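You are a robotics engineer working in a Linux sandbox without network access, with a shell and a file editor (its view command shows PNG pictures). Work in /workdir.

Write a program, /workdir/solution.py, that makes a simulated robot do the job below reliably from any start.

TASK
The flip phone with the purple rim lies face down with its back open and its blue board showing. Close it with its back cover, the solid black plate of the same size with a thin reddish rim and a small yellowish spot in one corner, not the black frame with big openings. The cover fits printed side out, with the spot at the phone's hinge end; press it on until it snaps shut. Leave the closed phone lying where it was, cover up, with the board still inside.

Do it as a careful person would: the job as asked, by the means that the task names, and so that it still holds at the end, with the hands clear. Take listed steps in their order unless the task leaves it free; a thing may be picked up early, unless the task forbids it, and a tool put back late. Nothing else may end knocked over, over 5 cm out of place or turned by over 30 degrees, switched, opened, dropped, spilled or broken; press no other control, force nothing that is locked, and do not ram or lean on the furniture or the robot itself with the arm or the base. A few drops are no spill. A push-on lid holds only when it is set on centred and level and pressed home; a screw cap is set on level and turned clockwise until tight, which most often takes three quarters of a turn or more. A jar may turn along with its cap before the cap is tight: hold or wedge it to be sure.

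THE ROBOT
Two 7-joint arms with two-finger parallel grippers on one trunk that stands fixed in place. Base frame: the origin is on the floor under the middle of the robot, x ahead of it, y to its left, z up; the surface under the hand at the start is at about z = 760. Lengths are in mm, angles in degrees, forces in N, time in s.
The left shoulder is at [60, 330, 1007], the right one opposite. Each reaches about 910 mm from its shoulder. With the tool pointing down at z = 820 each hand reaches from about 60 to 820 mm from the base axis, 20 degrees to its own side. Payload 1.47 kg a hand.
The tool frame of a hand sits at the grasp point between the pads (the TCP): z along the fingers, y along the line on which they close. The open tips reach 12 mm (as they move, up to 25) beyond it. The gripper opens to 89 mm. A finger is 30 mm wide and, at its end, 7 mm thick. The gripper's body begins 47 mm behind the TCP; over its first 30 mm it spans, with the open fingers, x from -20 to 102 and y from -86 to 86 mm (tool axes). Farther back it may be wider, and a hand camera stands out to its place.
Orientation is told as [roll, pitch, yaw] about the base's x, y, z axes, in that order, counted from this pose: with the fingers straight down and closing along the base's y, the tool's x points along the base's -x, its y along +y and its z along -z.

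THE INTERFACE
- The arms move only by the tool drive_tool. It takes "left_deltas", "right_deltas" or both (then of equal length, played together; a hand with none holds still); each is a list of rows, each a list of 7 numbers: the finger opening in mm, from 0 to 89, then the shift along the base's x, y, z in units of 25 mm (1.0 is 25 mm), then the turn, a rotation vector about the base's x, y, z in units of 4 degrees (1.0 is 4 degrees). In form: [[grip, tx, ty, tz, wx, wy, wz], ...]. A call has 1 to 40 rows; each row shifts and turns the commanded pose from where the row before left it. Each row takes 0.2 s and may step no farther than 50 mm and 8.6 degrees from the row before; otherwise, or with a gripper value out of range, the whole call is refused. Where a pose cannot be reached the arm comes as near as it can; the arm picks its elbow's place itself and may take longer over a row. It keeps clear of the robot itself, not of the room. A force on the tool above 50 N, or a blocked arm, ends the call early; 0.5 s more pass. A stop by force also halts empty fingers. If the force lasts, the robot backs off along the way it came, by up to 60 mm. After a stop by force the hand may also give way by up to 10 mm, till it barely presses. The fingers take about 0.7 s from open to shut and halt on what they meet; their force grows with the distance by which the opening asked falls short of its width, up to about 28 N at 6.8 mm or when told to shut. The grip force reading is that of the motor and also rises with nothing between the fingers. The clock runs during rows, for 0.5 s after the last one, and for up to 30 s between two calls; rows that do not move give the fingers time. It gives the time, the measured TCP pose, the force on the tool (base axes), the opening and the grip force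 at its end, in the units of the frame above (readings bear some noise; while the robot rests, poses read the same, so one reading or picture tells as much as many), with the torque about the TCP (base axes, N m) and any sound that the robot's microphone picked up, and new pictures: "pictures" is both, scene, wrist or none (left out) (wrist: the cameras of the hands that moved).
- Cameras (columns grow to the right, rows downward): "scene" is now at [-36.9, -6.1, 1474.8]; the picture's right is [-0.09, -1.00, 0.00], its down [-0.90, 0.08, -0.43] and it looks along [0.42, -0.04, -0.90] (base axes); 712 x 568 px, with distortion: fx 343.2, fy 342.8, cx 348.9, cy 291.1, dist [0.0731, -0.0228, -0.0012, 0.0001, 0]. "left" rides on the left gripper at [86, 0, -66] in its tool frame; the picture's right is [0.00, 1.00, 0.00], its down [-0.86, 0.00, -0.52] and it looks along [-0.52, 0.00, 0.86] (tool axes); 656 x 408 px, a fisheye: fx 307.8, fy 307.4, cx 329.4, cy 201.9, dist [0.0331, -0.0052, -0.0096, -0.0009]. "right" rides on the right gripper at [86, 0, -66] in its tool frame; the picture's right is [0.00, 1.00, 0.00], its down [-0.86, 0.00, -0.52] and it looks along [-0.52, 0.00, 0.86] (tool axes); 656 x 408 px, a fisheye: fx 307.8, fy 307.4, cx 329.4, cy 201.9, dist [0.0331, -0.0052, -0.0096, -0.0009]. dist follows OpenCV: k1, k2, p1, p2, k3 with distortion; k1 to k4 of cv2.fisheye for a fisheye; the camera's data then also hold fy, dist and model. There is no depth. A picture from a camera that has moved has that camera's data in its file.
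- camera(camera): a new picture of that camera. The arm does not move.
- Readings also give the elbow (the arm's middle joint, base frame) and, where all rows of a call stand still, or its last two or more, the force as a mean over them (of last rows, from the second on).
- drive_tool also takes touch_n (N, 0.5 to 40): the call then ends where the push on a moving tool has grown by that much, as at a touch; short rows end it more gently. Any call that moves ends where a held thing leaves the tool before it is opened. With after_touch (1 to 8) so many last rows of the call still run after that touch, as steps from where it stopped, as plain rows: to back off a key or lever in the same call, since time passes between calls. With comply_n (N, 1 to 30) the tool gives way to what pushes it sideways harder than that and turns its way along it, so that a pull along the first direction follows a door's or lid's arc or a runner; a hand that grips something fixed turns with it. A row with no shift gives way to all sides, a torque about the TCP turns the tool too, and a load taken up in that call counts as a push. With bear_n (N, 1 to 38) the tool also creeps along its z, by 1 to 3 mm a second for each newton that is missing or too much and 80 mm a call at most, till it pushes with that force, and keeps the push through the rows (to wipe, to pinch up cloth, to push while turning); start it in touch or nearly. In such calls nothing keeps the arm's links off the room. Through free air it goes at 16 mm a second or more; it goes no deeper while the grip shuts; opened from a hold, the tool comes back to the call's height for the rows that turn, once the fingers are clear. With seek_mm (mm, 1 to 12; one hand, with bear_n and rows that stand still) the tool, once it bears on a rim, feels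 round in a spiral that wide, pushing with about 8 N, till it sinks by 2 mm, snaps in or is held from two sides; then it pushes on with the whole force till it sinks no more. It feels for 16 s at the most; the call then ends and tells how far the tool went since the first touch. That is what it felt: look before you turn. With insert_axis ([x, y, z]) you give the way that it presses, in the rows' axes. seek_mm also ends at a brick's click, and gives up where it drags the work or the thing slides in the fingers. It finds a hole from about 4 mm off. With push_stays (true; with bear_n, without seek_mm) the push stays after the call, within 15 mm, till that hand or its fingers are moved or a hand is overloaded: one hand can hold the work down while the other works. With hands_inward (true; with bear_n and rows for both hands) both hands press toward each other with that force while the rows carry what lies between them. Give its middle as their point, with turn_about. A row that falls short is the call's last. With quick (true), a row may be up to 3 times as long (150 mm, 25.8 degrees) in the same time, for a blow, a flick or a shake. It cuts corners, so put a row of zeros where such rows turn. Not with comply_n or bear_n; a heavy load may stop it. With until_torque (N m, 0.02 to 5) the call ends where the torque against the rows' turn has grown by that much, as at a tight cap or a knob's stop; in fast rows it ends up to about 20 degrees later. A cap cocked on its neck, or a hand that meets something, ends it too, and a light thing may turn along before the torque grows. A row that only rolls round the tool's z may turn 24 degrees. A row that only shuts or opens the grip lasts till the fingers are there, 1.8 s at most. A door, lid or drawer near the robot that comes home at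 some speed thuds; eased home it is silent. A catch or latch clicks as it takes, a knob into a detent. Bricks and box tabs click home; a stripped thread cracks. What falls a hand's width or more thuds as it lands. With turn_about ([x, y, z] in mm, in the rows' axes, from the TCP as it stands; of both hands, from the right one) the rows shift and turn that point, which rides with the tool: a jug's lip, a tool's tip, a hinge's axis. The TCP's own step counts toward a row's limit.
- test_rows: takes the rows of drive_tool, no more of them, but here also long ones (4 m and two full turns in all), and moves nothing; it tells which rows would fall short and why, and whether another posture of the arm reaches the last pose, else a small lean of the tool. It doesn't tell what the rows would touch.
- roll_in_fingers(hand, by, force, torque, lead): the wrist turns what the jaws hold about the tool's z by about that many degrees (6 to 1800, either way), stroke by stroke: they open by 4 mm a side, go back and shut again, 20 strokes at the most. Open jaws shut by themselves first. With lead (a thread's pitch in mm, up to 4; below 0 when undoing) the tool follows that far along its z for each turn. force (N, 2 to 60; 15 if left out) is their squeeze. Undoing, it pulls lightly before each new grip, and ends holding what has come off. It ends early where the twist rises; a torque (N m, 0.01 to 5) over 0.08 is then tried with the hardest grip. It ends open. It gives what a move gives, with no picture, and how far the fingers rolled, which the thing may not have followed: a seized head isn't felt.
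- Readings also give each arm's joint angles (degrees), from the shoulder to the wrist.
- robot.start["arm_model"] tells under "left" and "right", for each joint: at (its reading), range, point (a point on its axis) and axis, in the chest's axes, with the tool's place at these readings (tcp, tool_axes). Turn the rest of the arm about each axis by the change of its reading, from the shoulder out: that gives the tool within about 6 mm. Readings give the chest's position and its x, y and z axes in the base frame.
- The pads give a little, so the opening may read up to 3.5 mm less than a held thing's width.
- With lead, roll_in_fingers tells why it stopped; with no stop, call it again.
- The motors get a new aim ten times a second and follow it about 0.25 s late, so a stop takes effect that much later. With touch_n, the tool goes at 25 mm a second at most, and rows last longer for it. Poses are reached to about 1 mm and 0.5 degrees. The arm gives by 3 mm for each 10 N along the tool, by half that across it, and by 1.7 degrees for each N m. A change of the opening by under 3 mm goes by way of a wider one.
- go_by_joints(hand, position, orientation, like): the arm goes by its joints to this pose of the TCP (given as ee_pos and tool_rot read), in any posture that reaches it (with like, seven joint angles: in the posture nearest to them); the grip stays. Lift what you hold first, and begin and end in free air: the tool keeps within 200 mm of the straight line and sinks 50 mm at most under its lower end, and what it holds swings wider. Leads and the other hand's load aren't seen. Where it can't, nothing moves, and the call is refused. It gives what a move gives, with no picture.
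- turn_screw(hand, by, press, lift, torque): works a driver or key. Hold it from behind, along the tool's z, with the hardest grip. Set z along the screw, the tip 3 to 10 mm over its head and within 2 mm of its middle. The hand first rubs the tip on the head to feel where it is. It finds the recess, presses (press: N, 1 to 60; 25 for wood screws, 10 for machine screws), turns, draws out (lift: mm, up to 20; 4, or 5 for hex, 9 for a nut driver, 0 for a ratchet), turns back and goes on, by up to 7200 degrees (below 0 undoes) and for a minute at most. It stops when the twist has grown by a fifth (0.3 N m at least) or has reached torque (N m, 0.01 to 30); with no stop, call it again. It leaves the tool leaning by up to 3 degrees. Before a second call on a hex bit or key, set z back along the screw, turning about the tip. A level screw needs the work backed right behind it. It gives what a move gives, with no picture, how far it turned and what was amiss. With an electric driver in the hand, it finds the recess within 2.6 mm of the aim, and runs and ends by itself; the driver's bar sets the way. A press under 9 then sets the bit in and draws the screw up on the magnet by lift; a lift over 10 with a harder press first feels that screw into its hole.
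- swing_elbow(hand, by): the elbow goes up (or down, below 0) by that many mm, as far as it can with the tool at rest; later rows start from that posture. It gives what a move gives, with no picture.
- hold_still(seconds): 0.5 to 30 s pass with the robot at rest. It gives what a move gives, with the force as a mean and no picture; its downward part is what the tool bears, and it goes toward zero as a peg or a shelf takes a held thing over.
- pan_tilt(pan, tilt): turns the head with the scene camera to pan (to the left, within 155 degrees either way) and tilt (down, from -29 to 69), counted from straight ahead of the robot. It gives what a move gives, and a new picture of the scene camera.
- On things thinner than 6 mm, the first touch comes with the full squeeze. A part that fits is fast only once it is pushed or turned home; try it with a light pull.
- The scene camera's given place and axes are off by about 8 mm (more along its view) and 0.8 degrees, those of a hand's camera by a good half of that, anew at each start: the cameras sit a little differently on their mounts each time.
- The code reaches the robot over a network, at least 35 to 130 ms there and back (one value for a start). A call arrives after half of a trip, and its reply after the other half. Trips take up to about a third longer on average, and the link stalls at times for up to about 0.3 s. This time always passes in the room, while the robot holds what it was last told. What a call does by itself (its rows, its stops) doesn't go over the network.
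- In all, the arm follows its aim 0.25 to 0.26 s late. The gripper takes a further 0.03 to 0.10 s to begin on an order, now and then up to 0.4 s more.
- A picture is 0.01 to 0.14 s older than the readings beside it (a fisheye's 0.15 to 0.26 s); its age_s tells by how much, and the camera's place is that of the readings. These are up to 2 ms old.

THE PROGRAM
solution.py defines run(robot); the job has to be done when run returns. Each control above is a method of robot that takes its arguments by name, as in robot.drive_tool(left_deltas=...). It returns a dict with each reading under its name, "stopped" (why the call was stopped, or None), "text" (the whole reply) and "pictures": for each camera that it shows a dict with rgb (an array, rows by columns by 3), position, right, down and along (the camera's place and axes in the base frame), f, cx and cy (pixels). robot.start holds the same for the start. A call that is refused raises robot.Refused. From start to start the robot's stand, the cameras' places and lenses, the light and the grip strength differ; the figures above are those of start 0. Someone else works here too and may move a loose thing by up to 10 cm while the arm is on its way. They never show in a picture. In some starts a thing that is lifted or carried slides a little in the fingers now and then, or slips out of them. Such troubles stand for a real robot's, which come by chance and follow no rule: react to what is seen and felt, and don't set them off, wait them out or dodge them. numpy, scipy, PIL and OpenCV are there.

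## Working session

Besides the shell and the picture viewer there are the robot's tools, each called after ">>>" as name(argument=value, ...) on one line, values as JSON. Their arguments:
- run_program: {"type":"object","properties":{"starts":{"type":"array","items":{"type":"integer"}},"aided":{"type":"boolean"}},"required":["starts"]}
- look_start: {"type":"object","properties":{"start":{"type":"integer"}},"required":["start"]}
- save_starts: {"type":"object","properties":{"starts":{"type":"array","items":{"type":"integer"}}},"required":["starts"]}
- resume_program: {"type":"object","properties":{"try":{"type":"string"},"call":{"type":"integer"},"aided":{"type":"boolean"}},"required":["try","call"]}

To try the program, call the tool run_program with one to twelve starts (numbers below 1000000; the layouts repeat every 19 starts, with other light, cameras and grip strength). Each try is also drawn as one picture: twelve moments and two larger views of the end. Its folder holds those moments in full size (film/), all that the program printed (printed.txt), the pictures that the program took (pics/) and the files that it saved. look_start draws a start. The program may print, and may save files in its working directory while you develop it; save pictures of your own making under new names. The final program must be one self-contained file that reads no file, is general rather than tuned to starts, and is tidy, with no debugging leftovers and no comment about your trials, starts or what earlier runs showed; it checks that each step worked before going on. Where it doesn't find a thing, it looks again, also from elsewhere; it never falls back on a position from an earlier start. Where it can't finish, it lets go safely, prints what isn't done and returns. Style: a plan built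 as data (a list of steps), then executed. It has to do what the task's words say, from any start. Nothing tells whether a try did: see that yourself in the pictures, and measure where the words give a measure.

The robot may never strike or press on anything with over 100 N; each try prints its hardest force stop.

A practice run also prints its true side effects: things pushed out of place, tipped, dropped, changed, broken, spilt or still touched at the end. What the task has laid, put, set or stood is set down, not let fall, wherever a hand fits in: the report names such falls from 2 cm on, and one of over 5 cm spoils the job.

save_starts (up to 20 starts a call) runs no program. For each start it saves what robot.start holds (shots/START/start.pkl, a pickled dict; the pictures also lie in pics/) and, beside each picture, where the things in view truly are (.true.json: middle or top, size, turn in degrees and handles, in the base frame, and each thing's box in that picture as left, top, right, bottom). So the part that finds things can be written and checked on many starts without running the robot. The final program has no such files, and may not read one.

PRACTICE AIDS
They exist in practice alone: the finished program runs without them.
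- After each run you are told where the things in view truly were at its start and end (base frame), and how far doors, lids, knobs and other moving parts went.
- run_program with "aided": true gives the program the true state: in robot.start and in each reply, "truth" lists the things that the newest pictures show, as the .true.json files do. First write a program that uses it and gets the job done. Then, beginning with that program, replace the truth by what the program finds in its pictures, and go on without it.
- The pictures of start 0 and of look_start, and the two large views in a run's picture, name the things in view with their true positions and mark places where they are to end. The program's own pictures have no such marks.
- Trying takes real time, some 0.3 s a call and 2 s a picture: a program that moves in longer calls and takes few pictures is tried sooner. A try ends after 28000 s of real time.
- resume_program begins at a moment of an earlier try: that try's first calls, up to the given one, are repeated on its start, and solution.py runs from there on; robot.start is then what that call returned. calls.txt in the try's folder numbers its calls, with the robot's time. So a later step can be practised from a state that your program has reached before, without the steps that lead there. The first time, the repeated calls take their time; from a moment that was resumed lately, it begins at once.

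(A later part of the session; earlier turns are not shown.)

```bash
cd /workdir && cp core.py core_v1.py && cut -c1-230 runs/012_start0/log.txt; cut -c1-230 runs/012_start5/log.txt | grep -v "det "; for s in 6 13; do grep -E "mount|push|!|line_up|inspect" runs/012_start$s/log.txt | cut -c1-170; done
```

```text
get_ready True t 10.4 cov None ph None hand [328.5  -0.6 984.8] w 88.8 0.0 tip 0.0 inpl False J [ 35 -20  23 138 -18  48  68] | cover [430.0, -80.0, 761.0] 90.0 0 phone [430.0, 100.0, 773.0] 90.0 0
      det cover ['0.99', '0.99', '0.78']
      det phone ['0.89', '0.93', '0.62']
search True t 12.3 cov (427.4 -79.1 761.5 h0.00 t0.0) ph (430.2 99.7 767.0 h3.00 t0.0) hand [329.6  -0.8 984.7] w 88.8 0.0 tip 0.0 inpl False J [ 35 -20  23 138 -18  48  69] | cover [430.0, -80.0, 761.0] 90.0 0 phone [430.0, 100.0
      det cover ['0.99', '0.99', '0.44']
      det cover ['1.00', '0.98', '0.22']
      det cover ['0.94', '0.82', '0.22']
calibrate True t 27.1 cov (429.9 -80.3 760.6 h0.30 t0.0) ph (430.2 99.7 767.0 h3.00 t0.0) hand [415.  -93.9 831.5] w 88.8 0.2 tip 0.0 inpl False J [ -5  -1  38 147  10  22 -25] | cover [430.0, -80.0, 761.0] 90.0 0 phone [430.0, 10
   mount [-0.76 -1.33 -4.55] [-0.02  0.04 -0.06] table 759.12
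      det phone ['0.97']
measure_phone True t 31.0 cov (429.9 -80.3 760.6 h0.30 t0.0) ph (430.1 99.5 778.1 h0.31 t0.0) hand [422.   99.3 822.5] w 88.8 0.0 tip 0.0 inpl False J [ 33  23  22 118 -54  35  93] | cover [430.0, -80.0, 761.0] 90.0 0 phone [430.0
      det cover ['0.99', '0.64', '0.18']
measure_cover True t 34.2 cov (429.9 -80.7 761.1 h0.32 t0.9) ph (430.1 99.5 778.1 h0.31 t0.0) hand [420.3 -81.1 814.5] w 88.8 0.0 tip 0.0 inpl False J [ 20   4  14 147 -59  17  89] | cover [430.0, -80.0, 761.0] 90.0 0 phone [430.0
      ! (434.0 -80.6 785.9 h-179.50 t25.0) stopped in row 7 (right hand): the force on the tool changed by as much as was asked; the commanded pose now l [] [0.0, -0.2, 0.2]
pinch True t 45.8 cov (430.2 -80.7 760.8 h0.32 t0.0) ph (430.1 99.5 778.1 h0.31 t0.0) hand [434.  -80.3 786.9] w 52.0 15.9 tip 0.6 inpl False J [ 21  11  11 142 -72  16  99] | cover [430.0, -80.0, 761.0] 90.0 0 phone [430.0, 100.0
lift True t 49.4 cov (430.1 -81.2 788.0 h0.30 t0.6) ph (430.1 99.5 778.1 h0.31 t0.0) hand [434.5 -80.7 814.2] w 52.0 16.7 tip 0.6 inpl False J [ 20   6  13 144 -60  17  88] | cover [430.0, -81.0, 788.0] 90.0 0 phone [430.0, 100.0,
carry True t 55.8 cov (370.6 98.3 789.1 h0.20 t0.2) ph (429.4 99.6 778.1 h0.36 t0.0) hand [374.8  99.  815.5] w 52.0 16.1 tip 0.6 inpl False J [ 36  21  24 122 -53  37 100] | cover [370.0, 99.0, 789.0] 90.0 1 phone [430.0, 100.0, 
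line_up True t 61.8 cov (429.4 99.2 784.9 h0.15 t0.1) ph (429.4 99.6 778.1 h0.36 t0.0) hand [433.4  99.5 811.1] w 52.0 15.9 tip 0.6 inpl False J [ 33  26  21 116 -54  36  95] | cover [429.0, 100.0, 785.0] 90.0 0 phone [430.0, 100.
      ! (433.6 99.6 806.4 h-179.80 t24.6) stopped in row 8 (right hand): the force on the tool changed by as much as was asked; the commanded pose now l ['heard: snap'] [-0.5, -0.1, -1.6]
      push from (433.6 99.6 806.4 h-179.80 t24.6)
      push to (433.9 100.1 805.9 h-179.80 t24.7) [-0.56, -0.66, 7.05] True
press True t 77.2 cov (429.4 99.2 784.9 h0.15 t0.1) ph (429.4 99.6 778.1 h0.36 t0.0) hand [433.5  99.7 837.4] w 88.6 0.1 tip 0.6 inpl False J [ 32  23  23 116 -50  38  91] | cover [429.0, 100.0, 780.0] 90.0 0 phone [429.0, 100.0, 
      det cover ['0.49', '0.70', '1.00']
inspect True t 79.1 cov (429.3 99.3 780.4 h0.13 t0.9) ph (429.4 99.6 778.1 h0.36 t0.0) hand [420.5  98.5 839.4] w 88.6 0.1 tip 0.6 inpl True J [ 33  21  23 118 -50  38  93] | cover [429.0, 100.0, 780.0] 90.0 0 phone [429.0, 100.0,
withdraw True t 81.2 cov (429.3 99.3 780.4 h0.13 t0.9) ph (429.4 99.6 778.1 h0.36 t0.0) hand [420.   99.3 940. ] w 88.6 0.1 tip 0.6 inpl True J [ 30  11  28 114 -36  47  80] | cover [429.0, 100.0, 780.0] 90.0 0 phone [429.0, 100.0
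PRINT The phone is shut.
get_ready True t 11.1 cov None ph None hand [329.1  -0.8 983.9] w 89.0 0.1 tip 0.0 inpl False J [ 34 -20  24 138 -18  48  68] | cover [380.0, -80.0, 761.0] 90.0 0 phone [380.0, 100.0, 773.0] 90.0 0
search True t 13.2 cov (383.4 -81.0 749.5 h0.00 t0.0) ph (383.4 101.0 779.0 h0.00 t0.0) hand [329.2  -0.7 984. ] w 89.0 0.0 tip 0.0 inpl False J [ 34 -20  24 138 -18  48  68] | cover [380.0, -80.0, 761.0] 90.0 0 phone [380.0, 100.
calibrate True t 28.8 cov (379.9 -80.5 760.5 h0.71 t0.0) ph (383.4 101.0 779.0 h0.00 t0.0) hand [371.5 -95.7 818.9] w 89.0 0.0 tip 0.0 inpl False J [ 11  -5  27 155  16  19 -26] | cover [380.0, -80.0, 761.0] 90.0 0 phone [380.0, 1
   mount [-0.04  1.41  2.02] [-0.2   0.58 -0.83] table 759.04
measure_phone True t 33.1 cov (379.9 -80.5 760.5 h0.71 t0.0) ph (380.2 99.4 778.0 h0.65 t0.0) hand [375.6 101.2 831.9] w 89.0 0.1 tip 0.0 inpl False J [ 33  20  28 122 -52  39  99] | cover [380.0, -80.0, 761.0] 90.0 0 phone [380.0
measure_cover True t 36.5 cov (380.0 -80.4 760.9 h0.70 t0.6) ph (380.2 99.4 778.0 h0.65 t0.0) hand [371.4 -81.4 815.5] w 89.0 0.1 tip 0.0 inpl False J [ 20  -3  20 154 -58  17  93] | cover [380.0, -80.0, 761.0] 90.0 0 phone [380.0
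      ! (384.7 -80.8 785.9 h-179.30 t24.9) stopped in row 6 (right hand): the force on the tool changed by as much as was asked; the commanded pose now l [] [-0.6, -0.8, 0.8]
pinch True t 48.5 cov (379.9 -80.7 761.1 h0.75 t0.0) ph (380.2 99.4 778.0 h0.65 t0.0) hand [384.7 -80.8 786.9] w 52.0 13.3 tip 0.4 inpl False J [ 18   5  18 149 -74  16 105] | cover [380.0, -81.0, 761.0] 90.0 0 phone [380.0, 100.0
lift True t 52.4 cov (379.5 -81.5 788.4 h0.67 t0.5) ph (380.2 99.4 778.0 h0.65 t0.0) hand [384.  -80.5 814.4] w 52.0 13.5 tip 0.4 inpl False J [ 18  -1  19 152 -59  16  92] | cover [379.0, -81.0, 788.0] 90.0 0 phone [380.0, 100.0,
carry True t 59.2 cov (320.6 99.6 789.3 h0.61 t0.4) ph (379.4 100.0 778.0 h0.86 t0.0) hand [325.2 100.1 815.3] w 52.0 13.6 tip 0.4 inpl False J [ 34  18  30 127 -55  38 107] | cover [320.0, 100.0, 789.0] 90.0 1 phone [380.0, 100.0
line_up True t 63.7 cov (379.2 100.3 784.9 h0.91 t0.5) ph (379.4 100.0 778.0 h0.86 t0.0) hand [383.9 100.8 811.2] w 52.0 13.2 tip 0.4 inpl False J [ 32  23  27 121 -56  36 101] | cover [379.0, 101.0, 785.0] 90.0 1 phone [380.0, 10
      ! (384.3 99.4 806.5 h-179.20 t24.4) stopped in row 9 (right hand): the force on the tool changed by as much as was asked; the commanded pose now l ['heard: snap'] [0.3, -0.5, -0.5]
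      push from (384.3 99.4 806.5 h-179.20 t24.4)
      push to (383.6 100.9 806.2 h-179.10 t24.4) [-0.81, -1.2, 5.88] True
press True t 80.4 cov (379.2 100.3 784.9 h0.91 t0.5) ph (379.4 100.0 778.0 h0.86 t0.0) hand [383.2  99.8 838. ] w 88.8 0.0 tip 0.4 inpl False J [ 30  19  29 122 -51  38  96] | cover [379.0, 101.0, 780.0] 90.0 0 phone [379.0, 101.0
inspect True t 82.5 cov (378.5 99.7 780.0 h0.86 t0.7) ph (379.4 100.0 778.0 h0.86 t0.0) hand [370.1 100.1 838.9] w 88.8 0.1 tip 0.4 inpl True J [ 32  18  29 123 -52  39  98] | cover [379.0, 101.0, 780.0] 90.0 0 phone [379.0, 101.0
withdraw True t 84.7 cov (378.5 99.7 780.0 h0.86 t0.7) ph (379.4 100.0 778.0 h0.86 t0.0) hand [370.8  99.4 939.3] w 88.8 0.0 tip 0.4 inpl True J [ 28   6  34 120 -35  47  83] | cover [379.0, 101.0, 780.0] 90.0 0 phone [379.0, 101.
PRINT The phone is shut.
   mount [ -0.4   -2.3  -11.75] [0.31 0.03 0.57] table 760.10
      ! (434.8 -79.0 786.0 h179.70 t25.2) stopped in row 7 (right hand): the force on the tool changed by as much as was asked; the commanded pose now l [] [0.3, 0.4, 0.8
line_up True t 61.3 cov (429.8 99.7 784.5 h-0.29 t0.6) ph (429.8 100.1 779.1 h-0.41 t0.0) hand [433.8  99.5 810.1] w 52.1 22.5 tip -0.0 inpl False J [ 34  26  21 115 -54 
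      ! (433.6 99.5 806.6 h-179.90 t25.2) stopped in row 8 (right hand): the force on the tool changed by as much as was asked; the commanded pose now l ['heard: snap'] [
      push from (433.6 99.5 806.6 h-179.90 t25.2)
      push to (434.3 100.3 806.2 h-180.00 t25.3) [-0.97, -2.06, 7.98] True
inspect True t 78.0 cov (429.6 100.3 781.1 h-0.36 t1.4) ph (429.8 100.1 779.1 h-0.41 t0.0) hand [422.1  99.7 839.5] w 88.8 0.1 tip -0.0 inpl True J [ 33  22  23 117 -50  
   mount [-0.06 -1.66  2.28] [-0.46  0.68  0.56] table 759.96
      ! (383.7 -130.2 786.2 h179.70 t25.3) stopped in row 7 (right hand): the force on the tool changed by as much as was asked; the commanded pose now l [] [0.0, 0.1, 0.
line_up True t 63.4 cov (378.7 49.8 784.5 h0.01 t0.1) ph (379.0 50.2 779.0 h0.03 t0.0) hand [382.3  50.  810.3] w 52.0 16.8 tip 0.0 inpl False J [ 28  16  27 130 -58  33 
      ! (381.8 51.3 807.3 h179.90 t25.2) stopped in row 9 (right hand): the force on the tool changed by as much as was asked; the commanded pose now l [] [-0.7, -0.5, 0.
      push from (381.8 51.3 807.3 h179.90 t25.2)
      ! (382.5 51.3 806.3 h179.90 t25.2)  ['heard: snap'] [-0.2, 0.4, 2.8]
      push to (382.7 51.6 806.3 h179.90 t25.2) [-0.82, -1.92, 6.71] True
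inspect True t 78.4 cov (378.3 51.5 781.1 h-0.07 t0.7) ph (379.0 50.2 779.0 h0.03 t0.0) hand [370.   48.9 838.9] w 88.7 0.0 tip 0.0 inpl True J [ 27  11  29 132 -51  34  
```

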